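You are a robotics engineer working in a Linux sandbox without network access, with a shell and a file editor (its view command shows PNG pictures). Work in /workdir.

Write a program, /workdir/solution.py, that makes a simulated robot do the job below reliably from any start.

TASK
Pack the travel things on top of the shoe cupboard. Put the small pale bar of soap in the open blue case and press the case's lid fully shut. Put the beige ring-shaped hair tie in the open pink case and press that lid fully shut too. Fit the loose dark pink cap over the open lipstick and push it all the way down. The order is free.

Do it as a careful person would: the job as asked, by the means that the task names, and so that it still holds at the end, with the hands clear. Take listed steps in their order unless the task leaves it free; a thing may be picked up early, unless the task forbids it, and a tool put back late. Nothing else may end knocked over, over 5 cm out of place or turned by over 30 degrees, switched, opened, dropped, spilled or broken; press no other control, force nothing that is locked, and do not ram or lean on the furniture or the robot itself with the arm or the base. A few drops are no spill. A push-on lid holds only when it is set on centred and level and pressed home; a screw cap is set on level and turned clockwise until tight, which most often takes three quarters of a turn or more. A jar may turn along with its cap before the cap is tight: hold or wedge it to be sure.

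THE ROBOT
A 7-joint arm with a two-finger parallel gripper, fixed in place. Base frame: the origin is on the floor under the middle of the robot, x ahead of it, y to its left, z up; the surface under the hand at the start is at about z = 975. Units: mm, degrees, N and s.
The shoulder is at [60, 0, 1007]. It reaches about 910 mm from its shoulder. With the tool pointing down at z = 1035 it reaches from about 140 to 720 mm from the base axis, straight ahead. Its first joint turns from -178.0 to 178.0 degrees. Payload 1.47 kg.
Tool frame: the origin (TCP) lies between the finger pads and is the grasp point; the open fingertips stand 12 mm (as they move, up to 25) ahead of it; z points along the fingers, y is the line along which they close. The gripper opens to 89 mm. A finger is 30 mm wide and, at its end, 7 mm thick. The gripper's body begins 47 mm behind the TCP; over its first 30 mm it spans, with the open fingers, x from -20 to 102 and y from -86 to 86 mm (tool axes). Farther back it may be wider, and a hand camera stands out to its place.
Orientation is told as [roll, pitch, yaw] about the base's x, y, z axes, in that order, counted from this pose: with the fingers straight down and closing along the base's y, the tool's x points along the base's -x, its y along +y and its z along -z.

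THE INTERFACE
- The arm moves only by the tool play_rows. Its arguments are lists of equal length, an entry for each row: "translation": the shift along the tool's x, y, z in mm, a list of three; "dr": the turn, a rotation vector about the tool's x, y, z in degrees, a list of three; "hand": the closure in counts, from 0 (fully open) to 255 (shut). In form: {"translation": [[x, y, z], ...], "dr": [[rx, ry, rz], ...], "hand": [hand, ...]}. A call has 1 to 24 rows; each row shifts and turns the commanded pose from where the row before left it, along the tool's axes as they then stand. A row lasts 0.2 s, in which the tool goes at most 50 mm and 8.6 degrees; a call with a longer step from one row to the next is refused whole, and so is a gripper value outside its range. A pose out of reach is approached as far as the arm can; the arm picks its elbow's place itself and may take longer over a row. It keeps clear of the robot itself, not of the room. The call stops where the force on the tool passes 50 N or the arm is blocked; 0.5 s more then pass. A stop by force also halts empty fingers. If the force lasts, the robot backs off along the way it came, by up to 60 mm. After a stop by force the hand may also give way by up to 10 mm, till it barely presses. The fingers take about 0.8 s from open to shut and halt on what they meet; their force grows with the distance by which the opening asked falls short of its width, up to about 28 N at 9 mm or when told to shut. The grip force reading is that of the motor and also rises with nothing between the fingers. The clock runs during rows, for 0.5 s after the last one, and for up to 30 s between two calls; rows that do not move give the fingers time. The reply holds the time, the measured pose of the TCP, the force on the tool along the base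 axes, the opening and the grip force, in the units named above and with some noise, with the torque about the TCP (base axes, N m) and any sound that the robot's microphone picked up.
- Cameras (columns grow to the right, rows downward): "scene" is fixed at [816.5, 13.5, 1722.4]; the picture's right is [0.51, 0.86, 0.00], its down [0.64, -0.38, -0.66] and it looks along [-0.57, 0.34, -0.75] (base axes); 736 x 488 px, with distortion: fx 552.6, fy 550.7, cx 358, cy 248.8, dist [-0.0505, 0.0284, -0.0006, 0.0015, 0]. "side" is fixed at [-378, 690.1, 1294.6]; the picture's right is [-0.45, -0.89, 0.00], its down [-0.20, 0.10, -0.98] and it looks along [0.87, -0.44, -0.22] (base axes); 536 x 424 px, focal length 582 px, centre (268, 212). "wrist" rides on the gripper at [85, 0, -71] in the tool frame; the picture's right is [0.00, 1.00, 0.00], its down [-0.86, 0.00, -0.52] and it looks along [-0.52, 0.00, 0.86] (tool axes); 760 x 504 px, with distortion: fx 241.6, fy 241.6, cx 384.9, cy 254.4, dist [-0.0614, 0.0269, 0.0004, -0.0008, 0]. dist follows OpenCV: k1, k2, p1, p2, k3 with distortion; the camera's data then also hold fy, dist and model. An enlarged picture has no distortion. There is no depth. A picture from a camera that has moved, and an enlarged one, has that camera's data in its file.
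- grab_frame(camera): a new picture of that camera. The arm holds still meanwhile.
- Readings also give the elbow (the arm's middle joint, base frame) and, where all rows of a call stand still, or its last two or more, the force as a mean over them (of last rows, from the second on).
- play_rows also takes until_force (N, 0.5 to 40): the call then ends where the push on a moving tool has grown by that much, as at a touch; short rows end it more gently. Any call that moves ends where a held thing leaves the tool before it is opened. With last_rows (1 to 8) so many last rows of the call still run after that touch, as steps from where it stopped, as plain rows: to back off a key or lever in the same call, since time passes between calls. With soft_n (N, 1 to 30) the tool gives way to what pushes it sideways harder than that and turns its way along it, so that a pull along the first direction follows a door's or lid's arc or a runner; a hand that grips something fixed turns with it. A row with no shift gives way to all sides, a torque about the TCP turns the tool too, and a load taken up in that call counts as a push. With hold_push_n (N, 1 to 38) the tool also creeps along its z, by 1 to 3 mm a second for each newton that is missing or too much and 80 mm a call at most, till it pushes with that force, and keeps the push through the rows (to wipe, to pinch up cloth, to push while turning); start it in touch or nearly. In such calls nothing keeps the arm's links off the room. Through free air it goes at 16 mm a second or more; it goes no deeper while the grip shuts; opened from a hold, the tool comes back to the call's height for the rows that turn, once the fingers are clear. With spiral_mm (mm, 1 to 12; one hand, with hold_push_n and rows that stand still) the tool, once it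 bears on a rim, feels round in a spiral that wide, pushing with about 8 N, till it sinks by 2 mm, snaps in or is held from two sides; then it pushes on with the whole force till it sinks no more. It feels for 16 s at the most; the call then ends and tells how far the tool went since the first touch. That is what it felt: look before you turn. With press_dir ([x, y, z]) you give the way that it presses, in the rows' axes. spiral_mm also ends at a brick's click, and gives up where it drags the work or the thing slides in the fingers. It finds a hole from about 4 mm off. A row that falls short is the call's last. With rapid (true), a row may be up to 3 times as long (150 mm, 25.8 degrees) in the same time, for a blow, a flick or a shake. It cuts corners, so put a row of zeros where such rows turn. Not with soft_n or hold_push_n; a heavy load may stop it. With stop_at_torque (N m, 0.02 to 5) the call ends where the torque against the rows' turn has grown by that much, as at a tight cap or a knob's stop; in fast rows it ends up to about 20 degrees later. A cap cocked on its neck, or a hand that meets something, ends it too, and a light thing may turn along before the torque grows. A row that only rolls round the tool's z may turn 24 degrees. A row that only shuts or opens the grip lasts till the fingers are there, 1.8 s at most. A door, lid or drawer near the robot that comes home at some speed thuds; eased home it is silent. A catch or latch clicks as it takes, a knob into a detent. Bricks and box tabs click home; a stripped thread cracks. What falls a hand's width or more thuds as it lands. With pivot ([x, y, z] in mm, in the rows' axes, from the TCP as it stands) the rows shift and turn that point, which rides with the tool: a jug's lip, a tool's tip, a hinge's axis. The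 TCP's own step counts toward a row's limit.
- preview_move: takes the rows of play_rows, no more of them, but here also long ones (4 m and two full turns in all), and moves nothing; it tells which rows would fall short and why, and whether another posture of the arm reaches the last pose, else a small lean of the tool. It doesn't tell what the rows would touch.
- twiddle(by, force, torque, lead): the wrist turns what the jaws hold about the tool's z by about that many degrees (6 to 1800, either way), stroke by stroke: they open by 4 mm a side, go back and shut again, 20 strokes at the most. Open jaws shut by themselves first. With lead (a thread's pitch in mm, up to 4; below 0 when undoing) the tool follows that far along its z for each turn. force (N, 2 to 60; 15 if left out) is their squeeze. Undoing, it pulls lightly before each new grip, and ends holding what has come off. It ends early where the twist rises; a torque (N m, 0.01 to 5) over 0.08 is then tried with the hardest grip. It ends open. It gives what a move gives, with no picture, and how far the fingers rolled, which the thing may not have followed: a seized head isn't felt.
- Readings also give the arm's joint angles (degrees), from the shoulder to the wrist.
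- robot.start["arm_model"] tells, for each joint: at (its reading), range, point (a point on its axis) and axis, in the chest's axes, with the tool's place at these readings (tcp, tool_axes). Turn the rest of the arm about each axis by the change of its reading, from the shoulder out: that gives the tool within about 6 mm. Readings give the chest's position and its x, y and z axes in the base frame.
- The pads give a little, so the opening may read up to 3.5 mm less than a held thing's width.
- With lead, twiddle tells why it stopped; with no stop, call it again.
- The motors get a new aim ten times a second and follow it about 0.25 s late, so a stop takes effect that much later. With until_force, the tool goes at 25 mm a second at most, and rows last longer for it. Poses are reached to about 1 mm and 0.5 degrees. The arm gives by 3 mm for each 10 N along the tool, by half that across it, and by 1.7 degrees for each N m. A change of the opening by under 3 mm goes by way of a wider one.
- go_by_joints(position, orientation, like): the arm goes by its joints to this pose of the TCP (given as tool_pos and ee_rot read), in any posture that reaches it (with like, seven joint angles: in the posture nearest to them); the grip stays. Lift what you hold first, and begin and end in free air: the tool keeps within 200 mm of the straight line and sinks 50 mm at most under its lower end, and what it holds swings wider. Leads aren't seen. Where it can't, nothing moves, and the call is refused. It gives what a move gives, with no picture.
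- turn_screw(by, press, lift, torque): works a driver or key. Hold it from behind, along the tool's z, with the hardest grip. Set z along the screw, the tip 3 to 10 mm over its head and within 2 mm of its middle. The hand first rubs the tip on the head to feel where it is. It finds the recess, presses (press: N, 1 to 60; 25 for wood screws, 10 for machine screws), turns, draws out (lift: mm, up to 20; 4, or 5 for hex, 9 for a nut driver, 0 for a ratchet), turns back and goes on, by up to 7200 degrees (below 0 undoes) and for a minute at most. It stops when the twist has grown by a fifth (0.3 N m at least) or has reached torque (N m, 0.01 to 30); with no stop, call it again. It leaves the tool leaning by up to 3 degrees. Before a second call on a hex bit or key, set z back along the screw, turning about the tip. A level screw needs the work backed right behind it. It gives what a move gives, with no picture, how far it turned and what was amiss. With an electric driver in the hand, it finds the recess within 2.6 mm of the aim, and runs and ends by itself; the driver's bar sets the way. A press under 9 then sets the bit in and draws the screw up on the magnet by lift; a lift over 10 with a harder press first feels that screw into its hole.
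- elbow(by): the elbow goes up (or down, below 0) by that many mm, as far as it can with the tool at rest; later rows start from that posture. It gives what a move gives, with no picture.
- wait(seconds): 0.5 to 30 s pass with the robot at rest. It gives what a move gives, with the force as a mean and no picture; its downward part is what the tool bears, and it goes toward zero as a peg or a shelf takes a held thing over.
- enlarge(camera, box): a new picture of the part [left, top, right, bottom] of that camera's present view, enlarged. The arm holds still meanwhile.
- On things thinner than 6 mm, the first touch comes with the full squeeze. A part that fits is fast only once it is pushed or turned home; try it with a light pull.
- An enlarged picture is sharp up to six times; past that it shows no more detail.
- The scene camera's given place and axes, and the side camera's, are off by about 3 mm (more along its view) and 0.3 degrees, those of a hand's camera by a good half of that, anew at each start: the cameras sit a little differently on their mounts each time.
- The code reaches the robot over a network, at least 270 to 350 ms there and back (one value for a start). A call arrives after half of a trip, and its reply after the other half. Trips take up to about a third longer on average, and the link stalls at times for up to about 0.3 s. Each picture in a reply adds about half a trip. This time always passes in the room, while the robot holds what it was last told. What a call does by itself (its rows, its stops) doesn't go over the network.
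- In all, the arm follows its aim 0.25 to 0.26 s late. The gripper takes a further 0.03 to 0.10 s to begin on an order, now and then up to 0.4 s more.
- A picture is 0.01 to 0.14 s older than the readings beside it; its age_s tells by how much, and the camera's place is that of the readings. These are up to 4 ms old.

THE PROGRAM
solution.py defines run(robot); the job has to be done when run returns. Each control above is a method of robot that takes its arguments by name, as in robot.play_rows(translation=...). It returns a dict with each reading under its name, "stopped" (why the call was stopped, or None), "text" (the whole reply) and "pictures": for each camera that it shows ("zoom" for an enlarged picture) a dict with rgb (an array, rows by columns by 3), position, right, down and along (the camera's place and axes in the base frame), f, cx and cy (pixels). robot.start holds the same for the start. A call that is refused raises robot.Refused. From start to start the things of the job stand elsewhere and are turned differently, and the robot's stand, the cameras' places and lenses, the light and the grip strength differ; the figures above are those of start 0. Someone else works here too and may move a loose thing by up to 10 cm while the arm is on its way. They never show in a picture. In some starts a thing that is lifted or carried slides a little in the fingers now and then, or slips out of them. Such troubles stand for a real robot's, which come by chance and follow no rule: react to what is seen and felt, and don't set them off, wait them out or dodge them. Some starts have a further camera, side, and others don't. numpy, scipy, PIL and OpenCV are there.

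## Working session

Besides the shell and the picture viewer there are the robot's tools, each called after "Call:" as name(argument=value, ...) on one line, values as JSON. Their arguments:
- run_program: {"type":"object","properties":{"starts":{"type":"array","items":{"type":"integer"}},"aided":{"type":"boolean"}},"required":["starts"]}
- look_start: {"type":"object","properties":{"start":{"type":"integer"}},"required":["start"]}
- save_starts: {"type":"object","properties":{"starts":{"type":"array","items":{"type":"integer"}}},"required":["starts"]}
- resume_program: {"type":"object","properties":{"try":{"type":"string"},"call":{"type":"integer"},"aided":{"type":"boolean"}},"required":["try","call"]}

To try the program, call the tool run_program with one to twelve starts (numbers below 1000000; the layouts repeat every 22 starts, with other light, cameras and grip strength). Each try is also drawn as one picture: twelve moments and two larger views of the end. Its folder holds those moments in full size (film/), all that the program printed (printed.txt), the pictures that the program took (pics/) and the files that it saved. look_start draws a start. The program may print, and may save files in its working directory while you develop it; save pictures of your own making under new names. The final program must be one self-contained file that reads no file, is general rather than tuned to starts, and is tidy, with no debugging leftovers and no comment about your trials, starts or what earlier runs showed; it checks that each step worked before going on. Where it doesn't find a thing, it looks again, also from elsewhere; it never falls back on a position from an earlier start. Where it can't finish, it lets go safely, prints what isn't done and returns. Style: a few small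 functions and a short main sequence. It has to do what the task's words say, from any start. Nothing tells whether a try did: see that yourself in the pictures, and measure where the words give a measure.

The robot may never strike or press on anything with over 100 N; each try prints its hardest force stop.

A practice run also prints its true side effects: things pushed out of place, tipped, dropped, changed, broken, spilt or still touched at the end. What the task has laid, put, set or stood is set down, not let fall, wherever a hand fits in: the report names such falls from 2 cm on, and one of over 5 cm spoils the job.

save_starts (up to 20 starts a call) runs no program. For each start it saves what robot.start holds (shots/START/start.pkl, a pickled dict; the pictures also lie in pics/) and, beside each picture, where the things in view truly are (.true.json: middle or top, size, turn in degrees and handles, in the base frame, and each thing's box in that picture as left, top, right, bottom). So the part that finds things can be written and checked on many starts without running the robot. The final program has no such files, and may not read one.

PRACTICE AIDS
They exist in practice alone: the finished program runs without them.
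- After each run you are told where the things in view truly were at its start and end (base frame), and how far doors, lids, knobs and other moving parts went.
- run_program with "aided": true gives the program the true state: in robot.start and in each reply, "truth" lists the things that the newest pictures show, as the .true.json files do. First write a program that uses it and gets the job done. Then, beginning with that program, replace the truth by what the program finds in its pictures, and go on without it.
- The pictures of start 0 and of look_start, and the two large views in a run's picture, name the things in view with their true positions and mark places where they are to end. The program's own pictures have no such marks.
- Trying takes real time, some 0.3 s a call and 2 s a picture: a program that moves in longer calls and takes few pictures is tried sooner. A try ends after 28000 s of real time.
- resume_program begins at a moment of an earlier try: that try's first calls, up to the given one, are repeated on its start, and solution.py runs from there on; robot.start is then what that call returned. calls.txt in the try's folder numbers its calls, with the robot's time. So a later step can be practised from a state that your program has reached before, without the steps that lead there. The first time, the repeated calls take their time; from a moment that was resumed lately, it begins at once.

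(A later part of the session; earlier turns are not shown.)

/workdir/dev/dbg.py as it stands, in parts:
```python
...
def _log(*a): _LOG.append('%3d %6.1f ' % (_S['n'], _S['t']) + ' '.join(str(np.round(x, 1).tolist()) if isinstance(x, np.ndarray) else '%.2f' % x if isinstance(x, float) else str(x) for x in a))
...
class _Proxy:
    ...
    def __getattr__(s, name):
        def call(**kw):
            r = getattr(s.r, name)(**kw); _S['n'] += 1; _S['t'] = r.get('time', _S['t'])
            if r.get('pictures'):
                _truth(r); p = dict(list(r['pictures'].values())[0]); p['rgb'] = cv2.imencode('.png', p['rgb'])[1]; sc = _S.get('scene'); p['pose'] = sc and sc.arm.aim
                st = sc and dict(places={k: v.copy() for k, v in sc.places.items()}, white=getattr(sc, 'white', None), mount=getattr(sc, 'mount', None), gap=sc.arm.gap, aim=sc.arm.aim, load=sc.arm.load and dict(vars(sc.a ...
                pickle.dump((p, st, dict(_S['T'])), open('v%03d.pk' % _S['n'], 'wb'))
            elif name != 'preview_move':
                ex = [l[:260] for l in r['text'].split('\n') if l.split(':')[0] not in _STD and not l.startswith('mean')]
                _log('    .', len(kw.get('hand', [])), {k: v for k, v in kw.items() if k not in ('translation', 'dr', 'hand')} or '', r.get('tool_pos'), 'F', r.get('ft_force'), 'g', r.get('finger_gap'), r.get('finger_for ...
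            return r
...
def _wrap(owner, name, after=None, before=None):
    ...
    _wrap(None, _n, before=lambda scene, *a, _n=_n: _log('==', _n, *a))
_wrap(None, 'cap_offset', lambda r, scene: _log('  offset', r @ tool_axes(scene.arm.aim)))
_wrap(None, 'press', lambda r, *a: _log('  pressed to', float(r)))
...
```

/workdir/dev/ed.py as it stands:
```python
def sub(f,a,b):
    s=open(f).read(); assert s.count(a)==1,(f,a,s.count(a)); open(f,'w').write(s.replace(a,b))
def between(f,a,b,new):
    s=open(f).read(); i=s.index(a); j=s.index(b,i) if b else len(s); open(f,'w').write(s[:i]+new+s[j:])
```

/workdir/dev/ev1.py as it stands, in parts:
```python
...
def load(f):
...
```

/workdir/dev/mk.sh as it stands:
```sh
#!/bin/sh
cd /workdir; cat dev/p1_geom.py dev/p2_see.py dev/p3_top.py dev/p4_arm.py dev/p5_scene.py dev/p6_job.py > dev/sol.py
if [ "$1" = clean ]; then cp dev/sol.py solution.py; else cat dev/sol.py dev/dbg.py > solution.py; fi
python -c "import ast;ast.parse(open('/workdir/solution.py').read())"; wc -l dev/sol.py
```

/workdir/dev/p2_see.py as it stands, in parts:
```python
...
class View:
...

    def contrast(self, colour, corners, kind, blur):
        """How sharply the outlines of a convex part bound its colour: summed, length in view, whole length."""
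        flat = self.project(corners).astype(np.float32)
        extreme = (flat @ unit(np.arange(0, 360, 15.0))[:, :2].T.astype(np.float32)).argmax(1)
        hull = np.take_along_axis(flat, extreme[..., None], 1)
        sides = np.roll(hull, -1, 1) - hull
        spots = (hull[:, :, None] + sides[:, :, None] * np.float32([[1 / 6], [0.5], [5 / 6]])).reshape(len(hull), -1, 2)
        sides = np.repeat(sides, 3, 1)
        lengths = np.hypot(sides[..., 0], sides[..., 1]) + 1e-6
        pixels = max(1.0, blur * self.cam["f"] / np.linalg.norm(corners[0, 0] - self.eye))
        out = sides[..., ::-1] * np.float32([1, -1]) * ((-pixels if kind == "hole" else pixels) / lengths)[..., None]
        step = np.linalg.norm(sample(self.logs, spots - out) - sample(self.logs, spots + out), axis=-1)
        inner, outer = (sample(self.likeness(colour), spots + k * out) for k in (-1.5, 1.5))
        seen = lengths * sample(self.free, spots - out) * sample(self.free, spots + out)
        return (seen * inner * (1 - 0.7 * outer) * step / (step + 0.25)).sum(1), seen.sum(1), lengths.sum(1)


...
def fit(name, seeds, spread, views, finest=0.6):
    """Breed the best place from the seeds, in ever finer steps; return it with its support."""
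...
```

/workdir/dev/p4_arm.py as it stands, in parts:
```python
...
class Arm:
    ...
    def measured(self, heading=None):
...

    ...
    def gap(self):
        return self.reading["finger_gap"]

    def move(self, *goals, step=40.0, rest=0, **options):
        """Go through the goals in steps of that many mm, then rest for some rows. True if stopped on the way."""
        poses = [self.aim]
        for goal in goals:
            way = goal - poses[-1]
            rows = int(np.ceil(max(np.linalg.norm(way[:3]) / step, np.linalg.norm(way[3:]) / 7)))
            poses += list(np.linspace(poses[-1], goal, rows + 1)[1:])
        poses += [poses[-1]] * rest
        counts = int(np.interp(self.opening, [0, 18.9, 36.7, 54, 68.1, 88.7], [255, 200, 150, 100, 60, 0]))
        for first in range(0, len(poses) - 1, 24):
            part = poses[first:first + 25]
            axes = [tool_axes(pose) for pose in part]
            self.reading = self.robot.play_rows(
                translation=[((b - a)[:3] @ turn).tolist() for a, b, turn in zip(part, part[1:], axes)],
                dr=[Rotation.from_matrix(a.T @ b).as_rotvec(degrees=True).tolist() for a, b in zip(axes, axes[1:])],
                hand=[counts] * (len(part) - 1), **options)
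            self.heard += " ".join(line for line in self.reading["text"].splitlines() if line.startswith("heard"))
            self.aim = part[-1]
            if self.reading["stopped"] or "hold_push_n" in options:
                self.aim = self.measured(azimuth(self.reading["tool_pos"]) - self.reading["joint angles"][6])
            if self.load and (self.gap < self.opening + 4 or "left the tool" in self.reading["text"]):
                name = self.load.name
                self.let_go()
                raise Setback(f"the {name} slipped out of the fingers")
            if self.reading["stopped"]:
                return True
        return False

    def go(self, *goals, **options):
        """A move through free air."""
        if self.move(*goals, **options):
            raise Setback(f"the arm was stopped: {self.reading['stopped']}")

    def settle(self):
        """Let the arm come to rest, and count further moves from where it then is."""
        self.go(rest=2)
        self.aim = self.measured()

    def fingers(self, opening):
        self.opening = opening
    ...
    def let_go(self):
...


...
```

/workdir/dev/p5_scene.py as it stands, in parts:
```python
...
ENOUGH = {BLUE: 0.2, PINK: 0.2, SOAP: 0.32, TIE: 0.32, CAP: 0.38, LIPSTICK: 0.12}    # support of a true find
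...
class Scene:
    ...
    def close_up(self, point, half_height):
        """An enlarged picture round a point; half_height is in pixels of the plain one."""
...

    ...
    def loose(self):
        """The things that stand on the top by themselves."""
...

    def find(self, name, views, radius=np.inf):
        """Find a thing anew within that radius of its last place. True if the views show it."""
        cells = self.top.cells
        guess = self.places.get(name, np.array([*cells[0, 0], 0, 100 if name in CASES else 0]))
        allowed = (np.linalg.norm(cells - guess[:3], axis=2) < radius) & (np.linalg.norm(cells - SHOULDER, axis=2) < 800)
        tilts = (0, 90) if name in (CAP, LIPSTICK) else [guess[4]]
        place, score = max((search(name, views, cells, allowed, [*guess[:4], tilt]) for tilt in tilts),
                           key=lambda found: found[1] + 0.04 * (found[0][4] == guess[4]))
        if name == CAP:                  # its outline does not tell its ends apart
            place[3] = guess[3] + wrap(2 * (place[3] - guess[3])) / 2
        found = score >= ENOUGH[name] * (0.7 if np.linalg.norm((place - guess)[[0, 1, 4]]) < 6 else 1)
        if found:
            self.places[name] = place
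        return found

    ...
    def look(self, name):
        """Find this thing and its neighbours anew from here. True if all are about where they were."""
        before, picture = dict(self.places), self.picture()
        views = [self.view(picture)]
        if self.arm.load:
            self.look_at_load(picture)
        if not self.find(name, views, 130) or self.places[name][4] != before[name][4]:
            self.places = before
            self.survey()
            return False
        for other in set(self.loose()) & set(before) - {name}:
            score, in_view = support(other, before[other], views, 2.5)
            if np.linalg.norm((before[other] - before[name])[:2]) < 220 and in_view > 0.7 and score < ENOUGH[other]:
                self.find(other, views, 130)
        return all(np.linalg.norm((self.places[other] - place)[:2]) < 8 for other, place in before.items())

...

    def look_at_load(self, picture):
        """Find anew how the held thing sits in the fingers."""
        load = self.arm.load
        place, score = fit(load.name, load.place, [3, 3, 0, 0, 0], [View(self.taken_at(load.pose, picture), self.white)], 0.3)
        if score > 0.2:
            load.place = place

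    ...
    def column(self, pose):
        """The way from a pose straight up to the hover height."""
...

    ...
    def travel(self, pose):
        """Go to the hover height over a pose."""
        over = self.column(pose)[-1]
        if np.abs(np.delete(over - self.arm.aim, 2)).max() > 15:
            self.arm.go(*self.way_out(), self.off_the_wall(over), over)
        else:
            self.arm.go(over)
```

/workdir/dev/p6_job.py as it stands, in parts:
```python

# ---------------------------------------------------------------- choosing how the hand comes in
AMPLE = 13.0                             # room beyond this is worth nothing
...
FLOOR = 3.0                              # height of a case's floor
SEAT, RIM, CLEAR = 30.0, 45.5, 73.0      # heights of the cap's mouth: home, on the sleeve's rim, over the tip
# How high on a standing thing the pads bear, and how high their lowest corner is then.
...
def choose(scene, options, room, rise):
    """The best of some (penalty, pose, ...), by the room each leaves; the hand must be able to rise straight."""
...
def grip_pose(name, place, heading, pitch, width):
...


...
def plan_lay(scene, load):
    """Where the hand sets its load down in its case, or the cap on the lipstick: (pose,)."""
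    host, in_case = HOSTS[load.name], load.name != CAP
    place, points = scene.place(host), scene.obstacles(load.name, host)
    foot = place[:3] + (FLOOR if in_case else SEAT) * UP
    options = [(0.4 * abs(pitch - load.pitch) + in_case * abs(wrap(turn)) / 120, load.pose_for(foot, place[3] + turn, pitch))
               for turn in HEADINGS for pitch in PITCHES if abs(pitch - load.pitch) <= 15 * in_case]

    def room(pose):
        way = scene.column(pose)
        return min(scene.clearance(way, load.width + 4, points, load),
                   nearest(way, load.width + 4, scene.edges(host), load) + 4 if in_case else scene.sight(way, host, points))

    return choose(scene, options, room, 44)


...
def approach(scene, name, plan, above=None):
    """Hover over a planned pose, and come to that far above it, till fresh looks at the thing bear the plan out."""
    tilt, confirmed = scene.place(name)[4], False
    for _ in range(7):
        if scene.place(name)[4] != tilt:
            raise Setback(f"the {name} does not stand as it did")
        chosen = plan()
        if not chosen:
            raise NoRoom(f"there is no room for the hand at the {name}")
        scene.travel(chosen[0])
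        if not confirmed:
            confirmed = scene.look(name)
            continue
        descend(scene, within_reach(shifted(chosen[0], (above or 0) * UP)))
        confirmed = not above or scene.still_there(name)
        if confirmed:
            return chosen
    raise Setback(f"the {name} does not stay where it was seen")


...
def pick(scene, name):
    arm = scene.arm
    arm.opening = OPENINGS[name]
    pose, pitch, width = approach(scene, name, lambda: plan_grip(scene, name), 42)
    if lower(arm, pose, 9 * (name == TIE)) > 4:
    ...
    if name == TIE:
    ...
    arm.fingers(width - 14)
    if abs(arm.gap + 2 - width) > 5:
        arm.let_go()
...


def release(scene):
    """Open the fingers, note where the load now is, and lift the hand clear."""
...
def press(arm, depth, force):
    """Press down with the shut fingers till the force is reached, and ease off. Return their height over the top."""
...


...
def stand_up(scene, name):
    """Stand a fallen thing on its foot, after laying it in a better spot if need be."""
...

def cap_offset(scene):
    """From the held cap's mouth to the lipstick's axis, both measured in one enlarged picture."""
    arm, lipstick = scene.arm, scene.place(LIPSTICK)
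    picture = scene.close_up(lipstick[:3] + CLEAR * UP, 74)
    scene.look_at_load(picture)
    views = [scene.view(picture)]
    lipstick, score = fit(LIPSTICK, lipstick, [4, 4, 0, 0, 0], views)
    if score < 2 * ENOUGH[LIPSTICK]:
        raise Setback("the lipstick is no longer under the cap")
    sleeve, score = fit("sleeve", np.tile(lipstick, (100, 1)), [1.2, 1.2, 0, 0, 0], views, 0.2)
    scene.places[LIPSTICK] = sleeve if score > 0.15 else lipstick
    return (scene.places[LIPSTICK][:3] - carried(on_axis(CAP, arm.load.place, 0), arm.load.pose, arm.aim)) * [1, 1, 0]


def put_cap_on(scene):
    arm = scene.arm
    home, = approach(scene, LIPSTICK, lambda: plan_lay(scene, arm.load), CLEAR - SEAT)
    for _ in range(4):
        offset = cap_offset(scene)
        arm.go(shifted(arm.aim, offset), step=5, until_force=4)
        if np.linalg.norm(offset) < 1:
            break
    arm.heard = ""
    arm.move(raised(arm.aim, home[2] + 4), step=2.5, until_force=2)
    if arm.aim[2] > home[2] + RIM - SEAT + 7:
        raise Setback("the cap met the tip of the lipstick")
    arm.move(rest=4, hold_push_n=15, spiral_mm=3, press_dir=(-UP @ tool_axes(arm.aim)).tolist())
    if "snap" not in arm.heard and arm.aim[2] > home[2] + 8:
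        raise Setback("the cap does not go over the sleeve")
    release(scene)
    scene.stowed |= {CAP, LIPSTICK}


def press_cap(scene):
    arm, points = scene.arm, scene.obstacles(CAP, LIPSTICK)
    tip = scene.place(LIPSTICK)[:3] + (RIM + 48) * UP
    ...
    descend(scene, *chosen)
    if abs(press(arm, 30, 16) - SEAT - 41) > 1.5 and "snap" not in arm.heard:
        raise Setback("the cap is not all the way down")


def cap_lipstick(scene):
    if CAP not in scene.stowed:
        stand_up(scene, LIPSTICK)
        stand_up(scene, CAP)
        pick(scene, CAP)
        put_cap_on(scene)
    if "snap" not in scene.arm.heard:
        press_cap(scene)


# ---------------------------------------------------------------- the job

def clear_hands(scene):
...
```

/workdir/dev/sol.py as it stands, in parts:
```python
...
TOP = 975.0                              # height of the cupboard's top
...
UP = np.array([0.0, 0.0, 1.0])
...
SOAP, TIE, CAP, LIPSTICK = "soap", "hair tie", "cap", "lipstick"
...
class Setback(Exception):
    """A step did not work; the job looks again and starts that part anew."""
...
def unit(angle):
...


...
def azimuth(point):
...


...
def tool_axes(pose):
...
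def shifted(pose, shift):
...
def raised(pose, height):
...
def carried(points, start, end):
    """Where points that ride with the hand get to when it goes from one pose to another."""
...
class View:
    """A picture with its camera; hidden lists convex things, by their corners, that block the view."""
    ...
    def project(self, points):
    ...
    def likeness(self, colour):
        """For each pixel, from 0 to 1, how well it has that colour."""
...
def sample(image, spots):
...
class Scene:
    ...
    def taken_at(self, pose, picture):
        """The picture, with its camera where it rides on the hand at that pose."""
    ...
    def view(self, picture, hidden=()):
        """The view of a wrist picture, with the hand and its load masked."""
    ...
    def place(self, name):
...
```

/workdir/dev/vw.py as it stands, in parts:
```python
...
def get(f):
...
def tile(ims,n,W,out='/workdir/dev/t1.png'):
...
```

View /workdir/dev/t1.png

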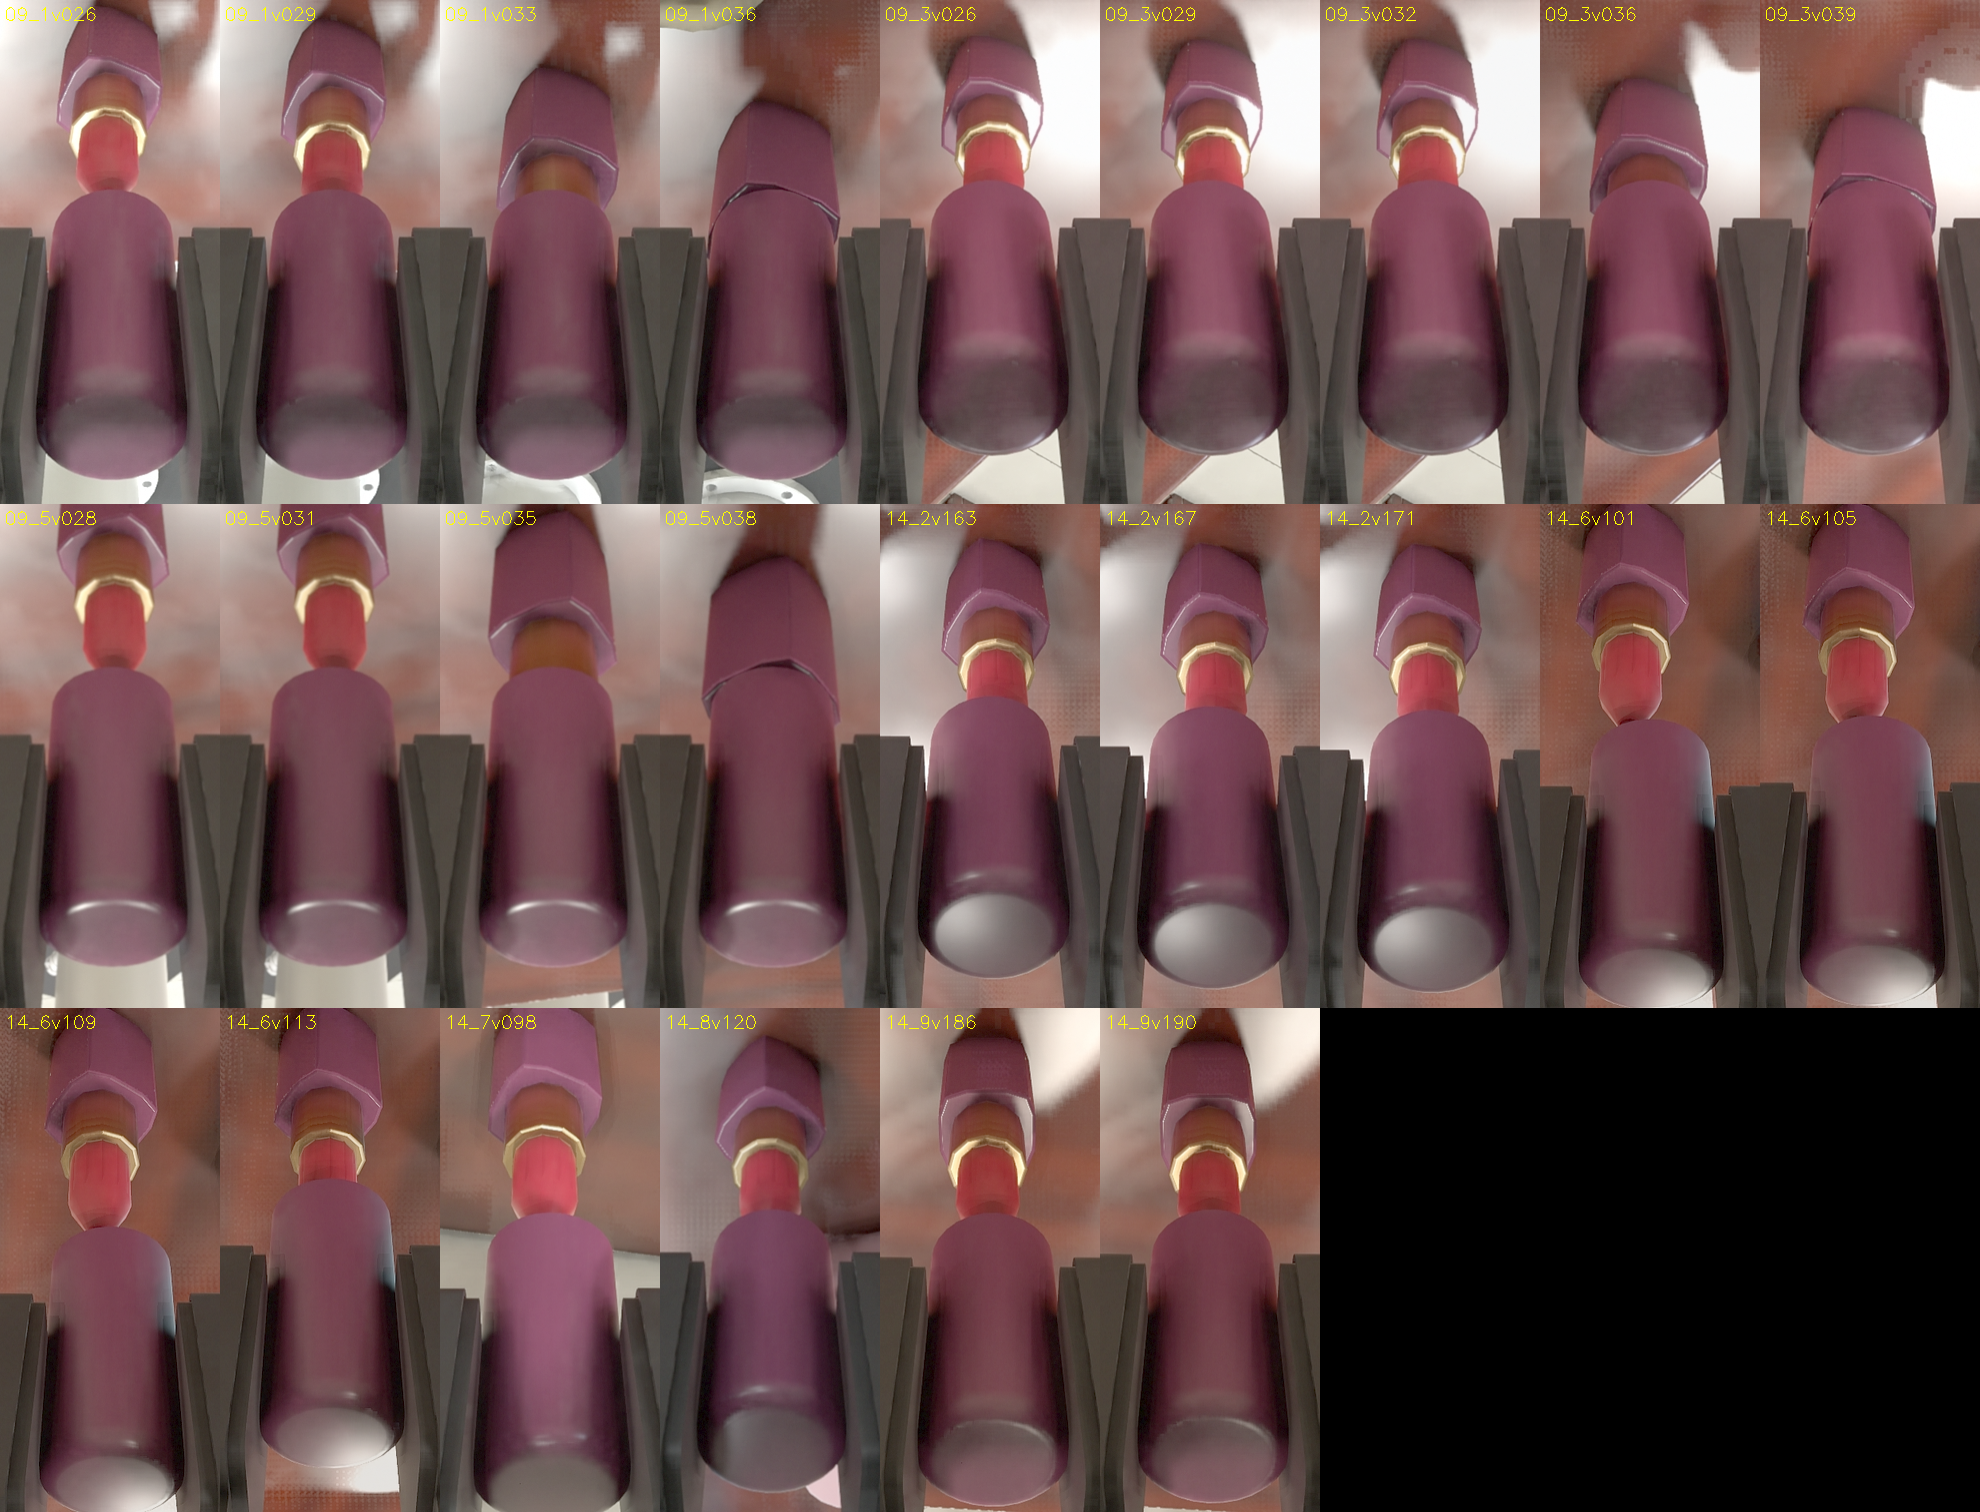

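```bash
cd /workdir; cat > dev/ev8.py <<'E'
import sys,glob; sys.path.insert(0,'/workdir/dev')
from vw import *
def slide(view,load,R=9.6,H=41.2,k=0.004):
    slides = np.mgrid[-8:8.1:0.25, 0:1, -8:8.1:0.25].reshape(3, -1).T
    score = -k*np.linalg.norm(slides,axis=1); out=[]
    for radius,height,colour in (10.5,0,'plum'),(-R,H,None):
        arc = load.place[:3]+radius*unit(load.pose[3]+np.arange(-55,56,5.0))+height*UP
        spots = view.project(arc + (slides@tool_axes(load.pose).T)[:,None]); inward=[0,1.5*np.sign(radius)]
        step = np.linalg.norm(sample(view.logs,spots+inward)-sample(view.logs,spots-inward),axis=-1)*sample(view.free,spots+inward)*sample(view.free,spots-inward)
        s=(step/(step+0.25)*(sample(view.likeness(colour),spots+2*np.array(inward)) if colour else 1)).mean(1); out.append(s); score=score+s
    i=score.argmax(); return slides[i],[round(float(s[i]),2) for s in out]
if __name__=='__main__':
  for f in sorted(glob.glob(sys.argv[1] if len(sys.argv)>1 else '/workdir/runs/0[01][0-9]_start*/v*.pk')):
    if f.split('/')[-2]<'009': continue
    p,st,T=pickle.load(open(f,'rb'))
    if not(st and st.get('load') and st['load']['name']==CAP and p['f']>400): continue
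    p,sc,T=get(f); ld=sc.arm.load; ax=tool_axes(ld.pose)
    # the nominal grip-time place
    g=grip_pose(CAP,np.array([0,0,TOP,0,0]),ld.pose[3],ld.pitch,21); ld.place=np.array([*(ld.pose[:2]-g[:2]),TOP,0,0])
    v=View(sc.taken_at(ld.pose,p),sc.white)
    s,q=slide(v,ld)
    est=(ld.place[:3]+21*UP-ld.pose[:3])@ax+s
    tr=(T[CAP][:3]-p['pose'][:3])@tool_axes(p['pose'])
    print(f[-18:-3],'pitch',ld.pitch,'slide',s[[0,2]],q,'est',est.round(1),'true',tr.round(1),'err',(est-tr).round(1))
E
python dev/ev8.py
```

```text
009_start1/v026 pitch 0 slide [-1.75  0.75] [0.7, 0.78] est [-1.8  0.  20.7] true [-0.1  0.  20.2] err [-1.7 -0.   0.6]
009_start1/v029 pitch 0 slide [-1.75  0.75] [0.66, 0.79] est [-1.8  0.  20.7] true [-0.   0.5 19.4] err [-1.8 -0.5  1.4]
009_start1/v033 pitch 0 slide [-1.75  0.75] [0.59, 0.8] est [-1.8  0.  20.7] true [-0.5 -0.2 19.8] err [-1.3  0.2  1. ]
009_start1/v036 pitch 0 slide [-1.75  0.75] [0.7, 0.71] est [-1.8  0.  20.7] true [-0.6 -0.6 20.1] err [-1.2  0.6  0.7]
009_start3/v026 pitch 5 slide [-0.75  0.  ] [0.69, 0.71] est [-1.5 -0.  22.2] true [-0.8 -0.3 22.2] err [-0.7  0.3 -0. ]
009_start3/v029 pitch 5 slide [-0.5  0. ] [0.68, 0.71] est [-1.3 -0.  22.2] true [-0.6  0.4 22. ] err [-0.7 -0.4  0.2]
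009_start3/v032 pitch 5 slide [-0.5  -0.25] [0.68, 0.7] est [-1.3 -0.  22. ] true [-0.3  0.4 22.1] err [-1.  -0.4 -0.1]
009_start3/v036 pitch 5 slide [-0.5  0. ] [0.62, 0.63] est [-1.3 -0.  22.2] true [-0.2  0.4 21.9] err [-1.  -0.4  0.4]
009_start3/v039 pitch 5 slide [ 0.5 -0.5] [0.55, 0.62] est [-0.3 -0.  21.7] true [-0.6  0.5 22.4] err [ 0.3 -0.5 -0.7]
009_start5/v028 pitch -10 slide [-1.25  0.5 ] [0.64, 0.7] est [ 0.2  0.  23. ] true [ 2.   0.3 22.5] err [-1.8 -0.2  0.5]
009_start5/v031 pitch -10 slide [-1.25  0.5 ] [0.65, 0.7] est [ 0.2  0.  23. ] true [ 2.1  0.3 22.5] err [-1.9 -0.3  0.5]
009_start5/v035 pitch -10 slide [-0.5  -0.25] [0.63, 0.54] est [ 1.   0.  22.2] true [ 2.2 -0.1 22.4] err [-1.2  0.1 -0.1]
009_start5/v038 pitch -10 slide [-0.75 -0.25] [0.6, 0.61] est [ 0.7  0.  22.2] true [ 2.   0.  22.8] err [-1.3  0.  -0.6]
014_start2/v163 pitch 0 slide [-1.75  0.75] [0.6, 0.76] est [-1.8 -0.1 22.4] true [-0.2 -0.1 21.9] err [-1.6  0.   0.6]
014_start2/v167 pitch 0 slide [-1.75  0.75] [0.58, 0.76] est [-1.8 -0.1 22.4] true [-0.7 -0.1 22. ] err [-1.1  0.   0.5]
014_start2/v171 pitch 0 slide [-1.75  0.75] [0.61, 0.76] est [-1.8 -0.1 22.4] true [-0.7  0.4 21.9] err [-1.1 -0.5  0.6]
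014_start6/v101 pitch -10 slide [-0.25  1.  ] [0.6, 0.47] est [ 1.1  0.  22.7] true [ 2.9 -0.1 20.8] err [-1.8  0.1  1.9]
014_start6/v105 pitch -10 slide [0.25 0.  ] [0.58, 0.53] est [ 1.6  0.  21.7] true [ 2.4 -0.3 21.2] err [-0.9  0.4  0.5]
014_start6/v109 pitch -10 slide [-0.75  2.  ] [0.55, 0.35] est [ 0.6  0.  23.7] true [ 3.1  0.2 21.4] err [-2.5 -0.2  2.3]
014_start6/v113 pitch -10 slide [ 0.5  -0.25] [0.59, 0.42] est [ 1.8  0.  21.4] true [ 3.  -0.4 21.3] err [-1.2  0.4  0.1]
014_start7/v098 pitch -10 slide [-2.5  3.5] [0.6, 0.29] est [-0.9  0.1 27. ] true [ 2.4  0.4 23.6] err [-3.2 -0.3  3.4]
014_start8/v120 pitch 0 slide [-1.75  1.5 ] [0.58, 0.72] est [-1.8  0.  22.5] true [-0.3  0.5 20.8] err [-1.5 -0.5  1.7]
014_start9/v186 pitch 0 slide [-0.75  0.  ] [0.66, 0.67] est [-0.8  0.  20.9] true [ 0.4  0.5 20.5] err [-1.1 -0.5  0.4]
014_start9/v190 pitch 0 slide [-1.  0.] [0.65, 0.67] est [-1.   0.  20.9] true [ 0.6  0.3 20.6] err [-1.6 -0.3  0.3]
```

```bash
cd /workdir; ls runs/014_start9 | grep -v pk; head -5 runs/014_start9/calls.txt | cut -c1-300; grep -E 'fit cap|fit lipstick' runs/013_start4/log.txt runs/014_start4/log.txt | cut -d: -f2 | cut -c1-120 | head -60; grep -n 'joint 1' runs/014_start9/log.txt | head -3 | cut -c1-500
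```

```text
calls.txt
film
film.png
log.txt
pics
printed.txt
solution.py
1 4.8 s play_rows
2 6.1 s play_rows
3 6.5 s grab_frame
4 8.7 s play_rows
5 10.0 s play_rows
  9   63.2   fit cap 3 0.32 [480.0, 441.1, 975.0, 113.4, 0.0] err 5.6 0
  9   63.2   fit cap 3 0.63 [483.0, 443.0, 975.0, 49.0, 90.0] err 2.2 0
  9   63.2   fit lipstick 3 0.33 [468.6, 292.2, 975.0, 329.4, 0.0] err 1.0 0
  9   63.2   fit lipstick 3 0.20 [488.0, 283.1, 975.0, 155.3, 90.0] err 22.3 0
 13   73.2   fit cap 1 0.77 [483.7, 443.5, 975.0, 228.0, 90.0] err 1.6 0
 16   80.7   fit cap 1 0.49 [492.0, 453.4, 975.0, 98.5, 0.0] err 11.6 0
 16   80.7   fit cap 1 0.59 [484.1, 444.9, 975.0, 228.6, 90.0] err 0.1 0
 20   89.3   fit cap 1 0.68 [483.9, 445.0, 975.0, 228.3, 90.0] err 0.1 0
 34  124.6   fit cap 1 0.65 [284.5, 429.1, 975.0, 364.6, 90.0] err 1.1 0
 38  135.6   fit cap 1 0.51 [274.8, 429.1, 975.0, 208.5, 0.0] err 9.3 0
 38  135.6   fit cap 1 0.68 [284.3, 429.7, 975.0, 363.7, 90.0] err 0.4 0
 42  143.7   fit cap 1 0.53 [284.4, 429.8, 975.0, 363.6, 90.0] err 0.4 0
 54  174.6   fit cap 1 0.62 [231.0, 473.5, 975.0, 118.8, 0.0] err 1.1 0
 54  174.6   fit cap 1 0.38 [238.6, 473.3, 975.0, 179.1, 90.0] err 8.6 0
 58  182.8   fit cap 1 0.56 [229.8, 473.7, 975.0, 298.9, 0.0] err 0.4 0
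 65  201.0   fit lipstick 1 0.19 [463.3, 299.8, 975.0, 150.7, 0.0] err 8.3 0
 65  201.0   fit lipstick 1 0.19 [442.8, 319.7, 975.0, 140.6, 90.0] err 36.7 0
  9   13.9   fit cap 3 0.60 [473.1, 473.8, 975.0, 189.3, 0.0] err 1.2 0
  9   13.9   fit cap 3 0.29 [477.0, 479.1, 975.0, 54.3, 90.0] err 5.7 0
  9   13.9   fit lipstick 3 0.33 [468.7, 291.9, 975.0, 348.5, 0.0] err 1.3 0
  9   13.9   fit lipstick 3 0.20 [488.8, 283.3, 975.0, 156.1, 90.0] err 22.9 0
 33   68.0   fit lipstick 1 0.00 [360.5, 362.7, 975.0, 265.7, 0.0] err 128.1 0
 33   68.0   fit lipstick 1 0.00 [360.5, 362.7, 975.0, 28.8, 90.0] err 128.1 0
 81  175.9   fit cap 1 0.55 [472.8, 474.1, 975.0, 253.1, 0.0] err 0.9 0
 81  175.9   fit cap 1 0.36 [465.5, 466.9, 975.0, 222.6, 90.0] err 11.0 0
 85  182.0   fit cap 1 0.73 [472.0, 473.9, 975.0, 79.6, 0.0] err 1.5 0
 91  193.7   fit lipstick 1 0.40 [468.2, 291.1, 975.0, 351.4, 0.0] err 1.9 0
 91  193.7   fit lipstick 1 0.56 [438.3, 260.7, 975.0, 227.4, 90.0] err 43.9 0
101  208.2   fit lipstick 3 0.24 [469.7, 290.2, 975.0, 85.5, 0.0] err 3.3 0
101  208.2   fit lipstick 3 0.19 [478.9, 272.0, 975.0, 115.6, 90.0] err 23.6 0
104  213.7   fit lipstick 1 0.55 [466.8, 291.2, 975.0, 64.4, 0.0] err 2.2 0
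104  213.7   fit lipstick 1 0.60 [433.9, 258.7, 975.0, 227.2, 90.0] err 48.4 0
114  227.9   fit lipstick 3 0.25 [467.2, 295.8, 975.0, 345.6, 0.0] err 2.9 0
114  227.9   fit lipstick 3 0.19 [479.1, 272.7, 975.0, 117.0, 90.0] err 23.1 0
117  233.3   fit lipstick 1 0.44 [466.1, 291.6, 975.0, 103.6, 0.0] err 2.3 0
117  233.3   fit lipstick 1 0.59 [435.0, 257.3, 975.0, 226.7, 90.0] err 48.7 0
127  247.8   fit lipstick 3 0.23 [467.1, 295.8, 975.0, 254.3, 0.0] err 2.9 0
127  247.8   fit lipstick 3 0.17 [476.9, 282.1, 975.0, 295.8, 90.0] err 14.1 0
130  253.2   fit lipstick 1 0.51 [466.2, 292.2, 975.0, 223.6, 0.0] err 1.9 0
130  253.2   fit lipstick 1 0.56 [436.0, 260.8, 975.0, 225.4, 90.0] err 45.4 0
140  267.8   fit lipstick 3 0.22 [466.7, 296.1, 975.0, 253.8, 0.0] err 3.4 0
140  267.8   fit lipstick 3 0.19 [478.6, 272.9, 975.0, 116.5, 90.0] err 22.7 0
143  273.1   fit lipstick 1 0.47 [465.7, 291.5, 975.0, 48.4, 0.0] err 2.8 0
143  273.1   fit lipstick 1 0.58 [435.3, 261.5, 975.0, 223.0, 90.0] err 45.4 0
156  291.9   fit cap 3 0.60 [276.9, 583.0, 975.0, 359.5, 0.0] err 2.3 0 (old)
156  291.9   fit cap 3 0.48 [270.5, 587.1, 975.0, 142.2, 90.0] err 9.9 0 (old)
156  291.9   fit lipstick 3 0.22 [470.3, 290.7, 975.0, 84.6, 0.0] err 3.2 0
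156  291.9   fit lipstick 3 0.16 [284.1, 583.0, 975.0, 157.3, 90.0] err 343.4 0
273:196  371.2     . 10  [393.9, 402.7, 1140.4] F [0.6, 0.6, 0.2] g 61.30 0.00 j 71.60 18.30 !! out of reach, approached as far as the arm can: row 2 (row 2: joint 1 at its end (1 is at the shoulder); short by 7.0 mm and 3.0 degrees)
277:199  376.8     . 15  [394.4, 402.3, 1140.1] F [-0.4, -0.8, -0.6] g 61.30 0.10 j 71.60 18.30 !! out of reach, approached as far as the arm can: row 7 (row 7: joint 1 at its end (1 is at the shoulder); short by 14.0 mm and 6.0 degrees)
282:203  385.5     . 7 {'until_force': 3} [386.4, 430.4, 1033.9] F [0.2, 0.8, -0.1] g 61.30 0.10 j 83.90 12.90 !! out of reach, approached as far as the arm can: row 2 (row 2: joint 1 at its end (1 is at the shoulder); short by 7.0 mm and 2.0 degrees)
```

```bash
cd /workdir; sed -n '/== pick hair tie/,+22p' runs/014_start9/log.txt | head -30 | cut -c1-200; grep -h -E '^ *[0-9]+ +[0-9.]+ +\. 5 ' runs/014_start[24678]/log.txt | awk '{print $(NF-4), $(NF-3)}' | sort -n | tr '\n' ';'
```

```text
 43   88.8 == pick hair tie
 44   93.6     . 14  [392.0, 527.4, 1140.3] F [1.2, -0.8, 0.4] g 61.70 0.00 j 47.90 -40.90
 45   94.8     . 2  [392.1, 527.0, 1140.0] F [-0.5, 0.3, 1.0] g 61.70 0.00 j 48.40 -40.90
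 46   94.8   fit hair tie 1 0.68 [390.5, 524.4, 975.0, 242.3, 0.0] err 0.8 0
 47   97.0     . 1  [390.0, 523.6, 1141.4] F [-0.2, 0.5, 0.5] g 61.70 0.10 j 46.00 -40.80
 48  101.8     . 5 {'until_force': 4} [390.5, 523.9, 1040.7] F [0.2, 0.0, 0.2] g 61.70 0.10 j 62.50 -41.50
 49  103.0     . 2  [390.5, 523.9, 1040.9] F [0.0, 0.7, -0.2] g 61.70 0.20 j 62.50 -41.50
 50  103.0   fit hair tie 1 0.71 [390.4, 524.3, 975.0, 246.3, 0.0] err 0.8 0
 50  103.0 plan hair tie [390.5, 524.4, 999.2, 100.0, -0.0, 0.0] rel 42.22 0 45
 51  105.8     . 1 {'until_force': 3} [390.7, 524.0, 1006.7] F [0.2, 0.7, -0.3] g 61.70 0.10 j 69.60 -41.40
 52  108.3     . 9 {'until_force': 2} [390.8, 524.4, 995.8] F [0.2, -0.1, 1.7] g 61.70 0.10 j 71.40 -41.40 !! stopped in row 8: the force on the tool changed by as much as was asked; the commanded pos
 52  108.3   lowered -3.37
 53  109.3     . 1  [390.8, 524.3, 998.1] F [-0.3, -0.1, 0.1] g 61.70 0.00 j 71.20 -41.40
 54  111.5     . 5  [390.4, 524.2, 999.5] F [-0.9, -0.4, 3.1] g 36.40 14.70 j 70.50 -41.80
 55  113.6     . 5  [390.8, 524.3, 998.5] F [0.4, -0.4, 3.1] g 44.80 0.00 j 70.60 -41.80
 55  113.6 SETBACK pick the fingers missed the hair tie
 56  115.9     . 7  [355.7, 489.4, 1141.3] F [-0.4, -0.5, 0.8] g 44.80 0.10 j 53.80 -40.50
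 56  115.9 SURVEY
 57  118.6     . 9  [262.2, 470.6, 1224.8] F [0.1, 0.1, 0.6] g 44.80 0.00 j 79.50 24.30
 58  119.8     . 2  [262.0, 470.6, 1225.3] F [0.4, 0.0, 1.0] g 44.80 0.00 j 79.40 24.20
 60  122.2     . 5  [395.5, 335.7, 1225.9] F [0.7, -0.8, -0.6] g 44.80 0.00 j 89.00 0.90
 61  123.5     . 2  [395.6, 335.8, 1226.0] F [-0.4, 0.1, -0.2] g 44.80 0.00 j 89.00 1.10
 63  125.8     . 5  [530.4, 202.0, 1225.5] F [0.0, 0.0, -0.3] g 44.80 0.10 j 78.90 -24.70
 65  127.1 == pick hair tie
 66  134.8     . 14  [390.6, 525.6, 1141.5] F [0.4, 0.1, 0.2] g 60.70 0.10 j 50.80 -44.50
 67  136.1     . 2  [390.8, 525.7, 1140.9] F [-0.3, -0.7, -0.2] g 60.70 0.00 j 51.30 -44.50
 68  136.1   fit hair tie 1 0.71 [390.2, 524.6, 975.0, 275.9, 0.0] err 0.5 0
 69  138.2     . 1  [390.2, 524.2, 1139.7] F [0.1, 0.8, -1.0] g 60.70 0.10 j 44.40 -44.50
 70  143.1     . 5 {'until_force': 4} [390.6, 524.2, 1040.9] F [-1.0, -0.3, 1.2] g 60.70 0.00 j 62.30 -44.70
 71  144.4     . 2  [390.8, 524.2, 1040.9] F [0.5, 0.9, 0.8] g 60.70 0.10 j 62.30 -44.70
0.00 18.90;0.00 19.20;0.00 19.20;0.00 19.40;0.00 19.80;0.00 19.90;0.00 20.80;0.00 21.30;0.00 22.50;0.00 22.60;0.00 22.80;0.00 23.10;0.10 17.90;0.10 18.20;0.10 18.80;0.10 19.10;0.10 22.20;0.10 23.00;0.20 22.50;0.20 22.60;0.30 20.20;0.30 20.20;0.30 20.30;0.30 20.40;0.30 20.40;0.30 20.50;0.30 20.50;0.30 20.50;0.30 20.60;0.30 20.60;0.30 20.60;0.30 20.60;0.30 20.70;0.30 20.70;0.30 20.70;0.30 20.70;0.30 20.70;0.30 20.70;0.30 20.80;0.30 20.80;0.30 20.80;0.30 20.80;0.30 20.90;0.30 20.90;0.30 20.90;0.30 20.90;0.30 20.90;0.30 20.90;0.30 20.90;0.30 20.90;0.30 20.90;0.30 20.90;0.30 21.00;0.30 21.00;0.30 21.00;0.30 21.00;0.30 21.00;0.30 21.00;0.30 21.10;0.30 21.10;0.30 21.10;0.30 21.20;0.30 21.30;0.30 21.40;0.30 21.40;0.30 21.50;17.80 0.00;17.80 0.10;17.80 0.10;20.00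 23.50;20.00 23.70;20.00 23.90;20.00 24.10;20.00 24.10;20.00 24.20;20.40 23.40;20.40 23.60;20.40 23.80;20.80 27.80;20.80 28.20;20.80 28.30;20.80 28.30;20.90 25.00;20.90 25.10;20.90 25.80;20.90 26.10;28.80 0.00;28.80 0.00;28.80 0.10;28.80 0.10;28.90 0.00;28.90 0.10;28.90 0.20;28.90 0.20;36.10 14.10;36.60 0.00;36.70 0.10;36.90 0.00;37.00 0.10;37.00 0.10;37.10 0.00;37.10 0.10;38.30 24.20;38.30 24.50;38.40 19.40;38.40 20.00;38.80 20.80;38.80 21.30;38.90 23.10;38.90 23.50;39.00 22.40;39.00 22.60;43.70 0.10;44.10 0.00;44.10 0.10;44.10 0.10;46.40 0.00;46.50 0.10;46.70 0.00;46.70 0.10;46.70 0.10;46.80 0.00;46.80 0.00;46.80 0.10;46.80 0.10;46.80 0.10;46.80 0.10;47.40 0.00;47.50 0.00;52.60 25.20;52.80 23.50;52.80 24.20;52.80 25.00;52.80 27.50;52.90 24.60;52.90 25.20;53.20 25.60;53.20 25.90;53.20 27.80;53.20 27.90;53.20 27.90;53.20 28.00;60.40 0.10;60.50 0.10;60.70 0.10;60.70 0.10;60.70 0.10;60.80 0.00;60.90 0.00;61.30 0.10;61.30 0.10;61.40 0.10;61.80 0.10;62.00 0.00;68.60 0.00;68.60 0.10;68.70 0.10;68.80 0.00;68.80 0.00;68.80 0.10;68.90 0.10;68.90 0.10;88.50 0.00;88.50 0.00;88.60 0.00;88.60 0.10;88.70 0.00;88.70 0.10;88.80 0.00;88.80 0.00;89.00 0.00;89.00 0.10;
```

```bash
cd /workdir/dev; grep -c 'out of reach' ../runs/01[34]_*/log.txt ../runs/00[89]_*/log.txt | tr '\n' ' '; cat > e1.py <<'E'
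from ed import *
f='p4_arm.py'
sub(f,'''        return self.reading["finger_gap"]
''','''        return self.reading["finger_gap"]

    @property
    def holds(self):
        return self.gap > self.opening + 2.5
''')
between(f,'''            self.aim = part[-1]''','''    def settle''','''            self.aim = part[-1]
            stopped = self.reading["stopped"] or np.linalg.norm(self.reading["tool_pos"] - self.aim[:3]) > 12
            if stopped or "hold_push_n" in options:
                self.aim = self.measured(azimuth(self.reading["tool_pos"]) - self.reading["joint angles"][6])
            if self.load and (not self.holds or "left the tool" in self.reading["text"]):
                name = self.load.name
                self.let_go()
                raise Setback(f"the {name} slipped out of the fingers")
            if stopped:
                return True
        return False

    def go(self, *goals, **options):
        """A move through free air."""
        if self.move(*goals, **options):
            raise Setback(f"the arm was stopped: {self.reading['stopped'] or 'out of reach'}")

    def keep_elbow_up(self):
        if abs(self.reading["joint angles"][2]) > 30:
            self.reading = self.robot.elbow(by=200)

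''')
f='p5_scene.py'
sub(f,'''        tilts = (0, 90) if name in (CAP, LIPSTICK) else [guess[4]]
''','''        tilts = (0, 90) if name in (CAP, LIPSTICK) and len(views) > 1 else [guess[4]]
''')
sub(f,'found[1] + 0.04 *','found[1] + 0.08 *')
between(f,'''        before, picture = dict(self.places), self.picture()''','''        for other in set(self.loose())''','''        before, views = dict(self.places), [self.view(self.picture())]
        if not self.find(name, views, 130):
            raise Setback(f"the {name} is not where it was seen")
''')
between(f,'''    def look_at_load''','''    # -----------''','''    def cap_slide(self, picture):
        """How far the held cap has slid between the pads, in tool axes, from the arcs of its mouth and its dome."""
        load = self.arm.load
        view = View(self.taken_at(load.pose, picture), self.white)
        slides = np.mgrid[-8:8.1:0.25, 0:1, -8:8.1:0.25].reshape(3, -1).T
        places = (load.place[:3] + slides @ tool_axes(load.pose).T)[:, None]
        arc, inward = unit(load.pose[3] + np.arange(-55, 56, 5.0)), np.array([0, 1.5])
        mouth, dome = view.project(places + 10.2 * arc), view.project(places - 9.8 * arc + 41.2 * UP)
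        shown = (view.edge(mouth, inward) * sample(view.likeness("plum"), mouth + 2 * inward)).mean(1)
        best = np.argmax(shown + view.edge(dome, inward).mean(1) - 0.01 * np.linalg.norm(slides, axis=1))
        if shown[best] < 0.3:
            raise Setback("the cap has slid too far in the fingers")
        return slides[best]

''')
sub(f,'''        over = self.column(pose)[-1]
''','''        self.arm.keep_elbow_up()
        over = self.column(pose)[-1]
''')
f='p2_see.py'
sub(f,'''    def contrast(self''','''    def edge(self, spots, across):
        """From 0 to 1, how much the colour changes across each spot."""
        step = np.linalg.norm(sample(self.logs, spots - across) - sample(self.logs, spots + across), axis=-1)
        return step / (step + 0.25)

    def contrast(self''')
sub(f,'''        step = np.linalg.norm(sample(self.logs, spots - out) - sample(self.logs, spots + out), axis=-1)
        inner''','''        inner''')
sub(f,'* step / (step + 0.25)).sum(1)','* self.edge(spots, out)).sum(1)')
f='p6_job.py'
sub(f,'30.0, 45.5, 73.0 ','30.0, 45.5, 76.0 ')
between(f,'''    tilt, confirmed = scene.place(name)[4], False''','''        chosen = plan()''','''    confirmed = False
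    for _ in range(7):
''')
sub(f,'''    if abs(arm.gap + 2 - width) > 5:''','''    if not arm.holds or arm.gap > width + 4:''')
between(f,'def cap_offset','def press_cap','''def cap_offset(scene):
    """From the held cap's mouth to its place over the lipstick, both measured in one enlarged picture."""
    arm, load = scene.arm, scene.arm.load
    picture = scene.close_up(arm.aim[:3] + 30 * tool_axes(arm.aim)[:, 2], 88)
    mouth = carried(load.place[:3], load.pose, arm.aim) + tool_axes(arm.aim) @ scene.cap_slide(picture)
    views = [scene.view(picture)]
    lipstick, score = fit(LIPSTICK, scene.place(LIPSTICK), [4, 4, 0, 0, 0], views)
    if score < 2 * ENOUGH[LIPSTICK]:
        raise Setback("the lipstick is no longer under the cap")
    sleeve, score = fit("sleeve", np.tile(lipstick, (100, 1)), [1.2, 1.2, 0, 0, 0], views, 0.2)
    scene.places[LIPSTICK] = sleeve if score > 0.15 else lipstick
    return scene.places[LIPSTICK][:3] + CLEAR * UP - mouth


def put_cap_on(scene):
    arm = scene.arm
    approach(scene, LIPSTICK, lambda: plan_lay(scene, arm.load), CLEAR - SEAT)
    for _ in range(5):
        offset = cap_offset(scene)
        arm.go(shifted(arm.aim, offset), step=5, until_force=4)
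        if np.linalg.norm(offset[:2]) < 1.2:
            break
    else:
        raise Setback("the cap does not come in line with the lipstick")
    home, arm.heard = arm.aim[2] - CLEAR + SEAT, ""
    arm.move(raised(arm.aim, home + 4), step=2.5, until_force=2)
    if arm.aim[2] > home + RIM - SEAT + 7:
        raise Setback("the cap met the tip of the lipstick")
    arm.move(rest=4, hold_push_n=15, spiral_mm=3, press_dir=(-UP @ tool_axes(arm.aim)).tolist())
    if "snap" not in arm.heard and abs(arm.aim[2] - home) > 8:
        raise Setback("the cap does not go over the sleeve")
    release(scene)


''')
between(f,'def cap_lipstick','# ------------------------------------------------------','''def cap_lipstick(scene):
    if CAP not in scene.stowed:
        stand_up(scene, LIPSTICK)
        stand_up(scene, CAP)
        pick(scene, CAP)
        put_cap_on(scene)
    if "snap" not in scene.arm.heard:
        press_cap(scene)
    scene.stowed |= {CAP, LIPSTICK}


''')
sub(f,'''    if abs(press(arm, 30, 16) - SEAT - 41) > 1.5 and "snap" not in arm.heard:
''','''    if abs(press(arm, 30, 16) - SEAT - 41) > 1.5 and "snap" not in arm.heard:
        scene.stowed -= {CAP, LIPSTICK}
''')
f='dbg.py'
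sub(f,"'j', r['joint angles'][3], r['joint angles'][6]","'j', *[round(r['joint angles'][i]) for i in (0,1,2,3,6)], name if name != 'play_rows' else ''")
sub(f,"_wrap(None, 'cap_offset'","""def _sl(r, s, pic):
    ld = s.arm.load; t = _S['T'].get(CAP); ex = ()
    if CAP in _S['fresh']: ex = ('err', (ld.place[:3] + 21 * UP - ld.pose[:3]) @ tool_axes(ld.pose) + r - (t[:3] - s.arm.aim[:3]) @ tool_axes(s.arm.aim), 'tilt', t[4])
    _log('  slide', r, *ex)
_wrap(Scene, 'cap_slide', _sl)
_wrap(Scene, 'look')
_wrap(Arm, 'go')
_wrap(None, 'cap_offset'""")
E
python e1.py; sh mk.sh; sed -n '/^def approach/,/^def lower/p' p6_job.py
```

```text
../runs/013_start4/log.txt:0 ../runs/014_start2/log.txt:0 ../runs/014_start4/log.txt:0 ../runs/014_start6/log.txt:0 ../runs/014_start7/log.txt:0 ../runs/014_start8/log.txt:0 ../runs/014_start9/log.txt:5 ../runs/008_start1/log.txt:9 ../runs/008_start2/log.txt:0 ../runs/009_start1/log.txt:0 ../runs/009_start3/log.txt:0 ../runs/009_start4/log.txt:0 ../runs/009_start5/log.txt:0 993 dev/sol.py
def approach(scene, name, plan, above=None):
    """Hover over a planned pose, and come to that far above it, till fresh looks at the thing bear the plan out."""
    confirmed = False
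    for _ in range(7):
        chosen = plan()
        if not chosen:
            raise NoRoom(f"there is no room for the hand at the {name}")
        scene.travel(chosen[0])
        if not confirmed:
            confirmed = scene.look(name)
            continue
        descend(scene, within_reach(shifted(chosen[0], (above or 0) * UP)))
        confirmed = not above or scene.still_there(name)
        if confirmed:
            return chosen
    raise Setback(f"the {name} does not stay where it was seen")


def lower(arm, pose, beyond):
```

```bash
cd /workdir/dev; cat > e1.py <<'E'
from ed import *
f='p6_job.py'
sub(f,'''        press_cap(scene)
    scene.stowed |= {CAP, LIPSTICK}
''','''        press_cap(scene)
''')
sub(f,'''        raise Setback("the cap does not go over the sleeve")
    release(scene)
''','''        raise Setback("the cap does not go over the sleeve")
    release(scene)
    scene.stowed |= {CAP, LIPSTICK}
''')
sub(f,'return choose(scene, options, room, 44)','return choose(scene, options, room, CLEAR - SEAT + 2)')
E
python e1.py; sh mk.sh; cd ..; cat > dev/t.py <<'E'
import sys; sys.path.insert(0,'/workdir/dev')
from vw import *
for f in ['014_start6/v113','014_start2/v163','009_start5/v028','009_start3/v026','014_start9/v186']:
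    p,sc,T=get('/workdir/runs/%s.pk'%f); ld=sc.arm.load
    g=grip_pose(CAP,np.array([0,0,TOP,0,0]),ld.pose[3],ld.pitch,21); ld.place=np.array([*(ld.pose[:2]-g[:2]),TOP,0,0])
    print(sc.cap_slide(p))
E
python dev/t.py
```

```text
993 dev/sol.py
[ 0.75  0.   -0.25]
[-1.25  0.    0.5 ]
[-0.75  0.    0.25]
[-0.25  0.    0.  ]
[-0.25  0.   -0.25]
```

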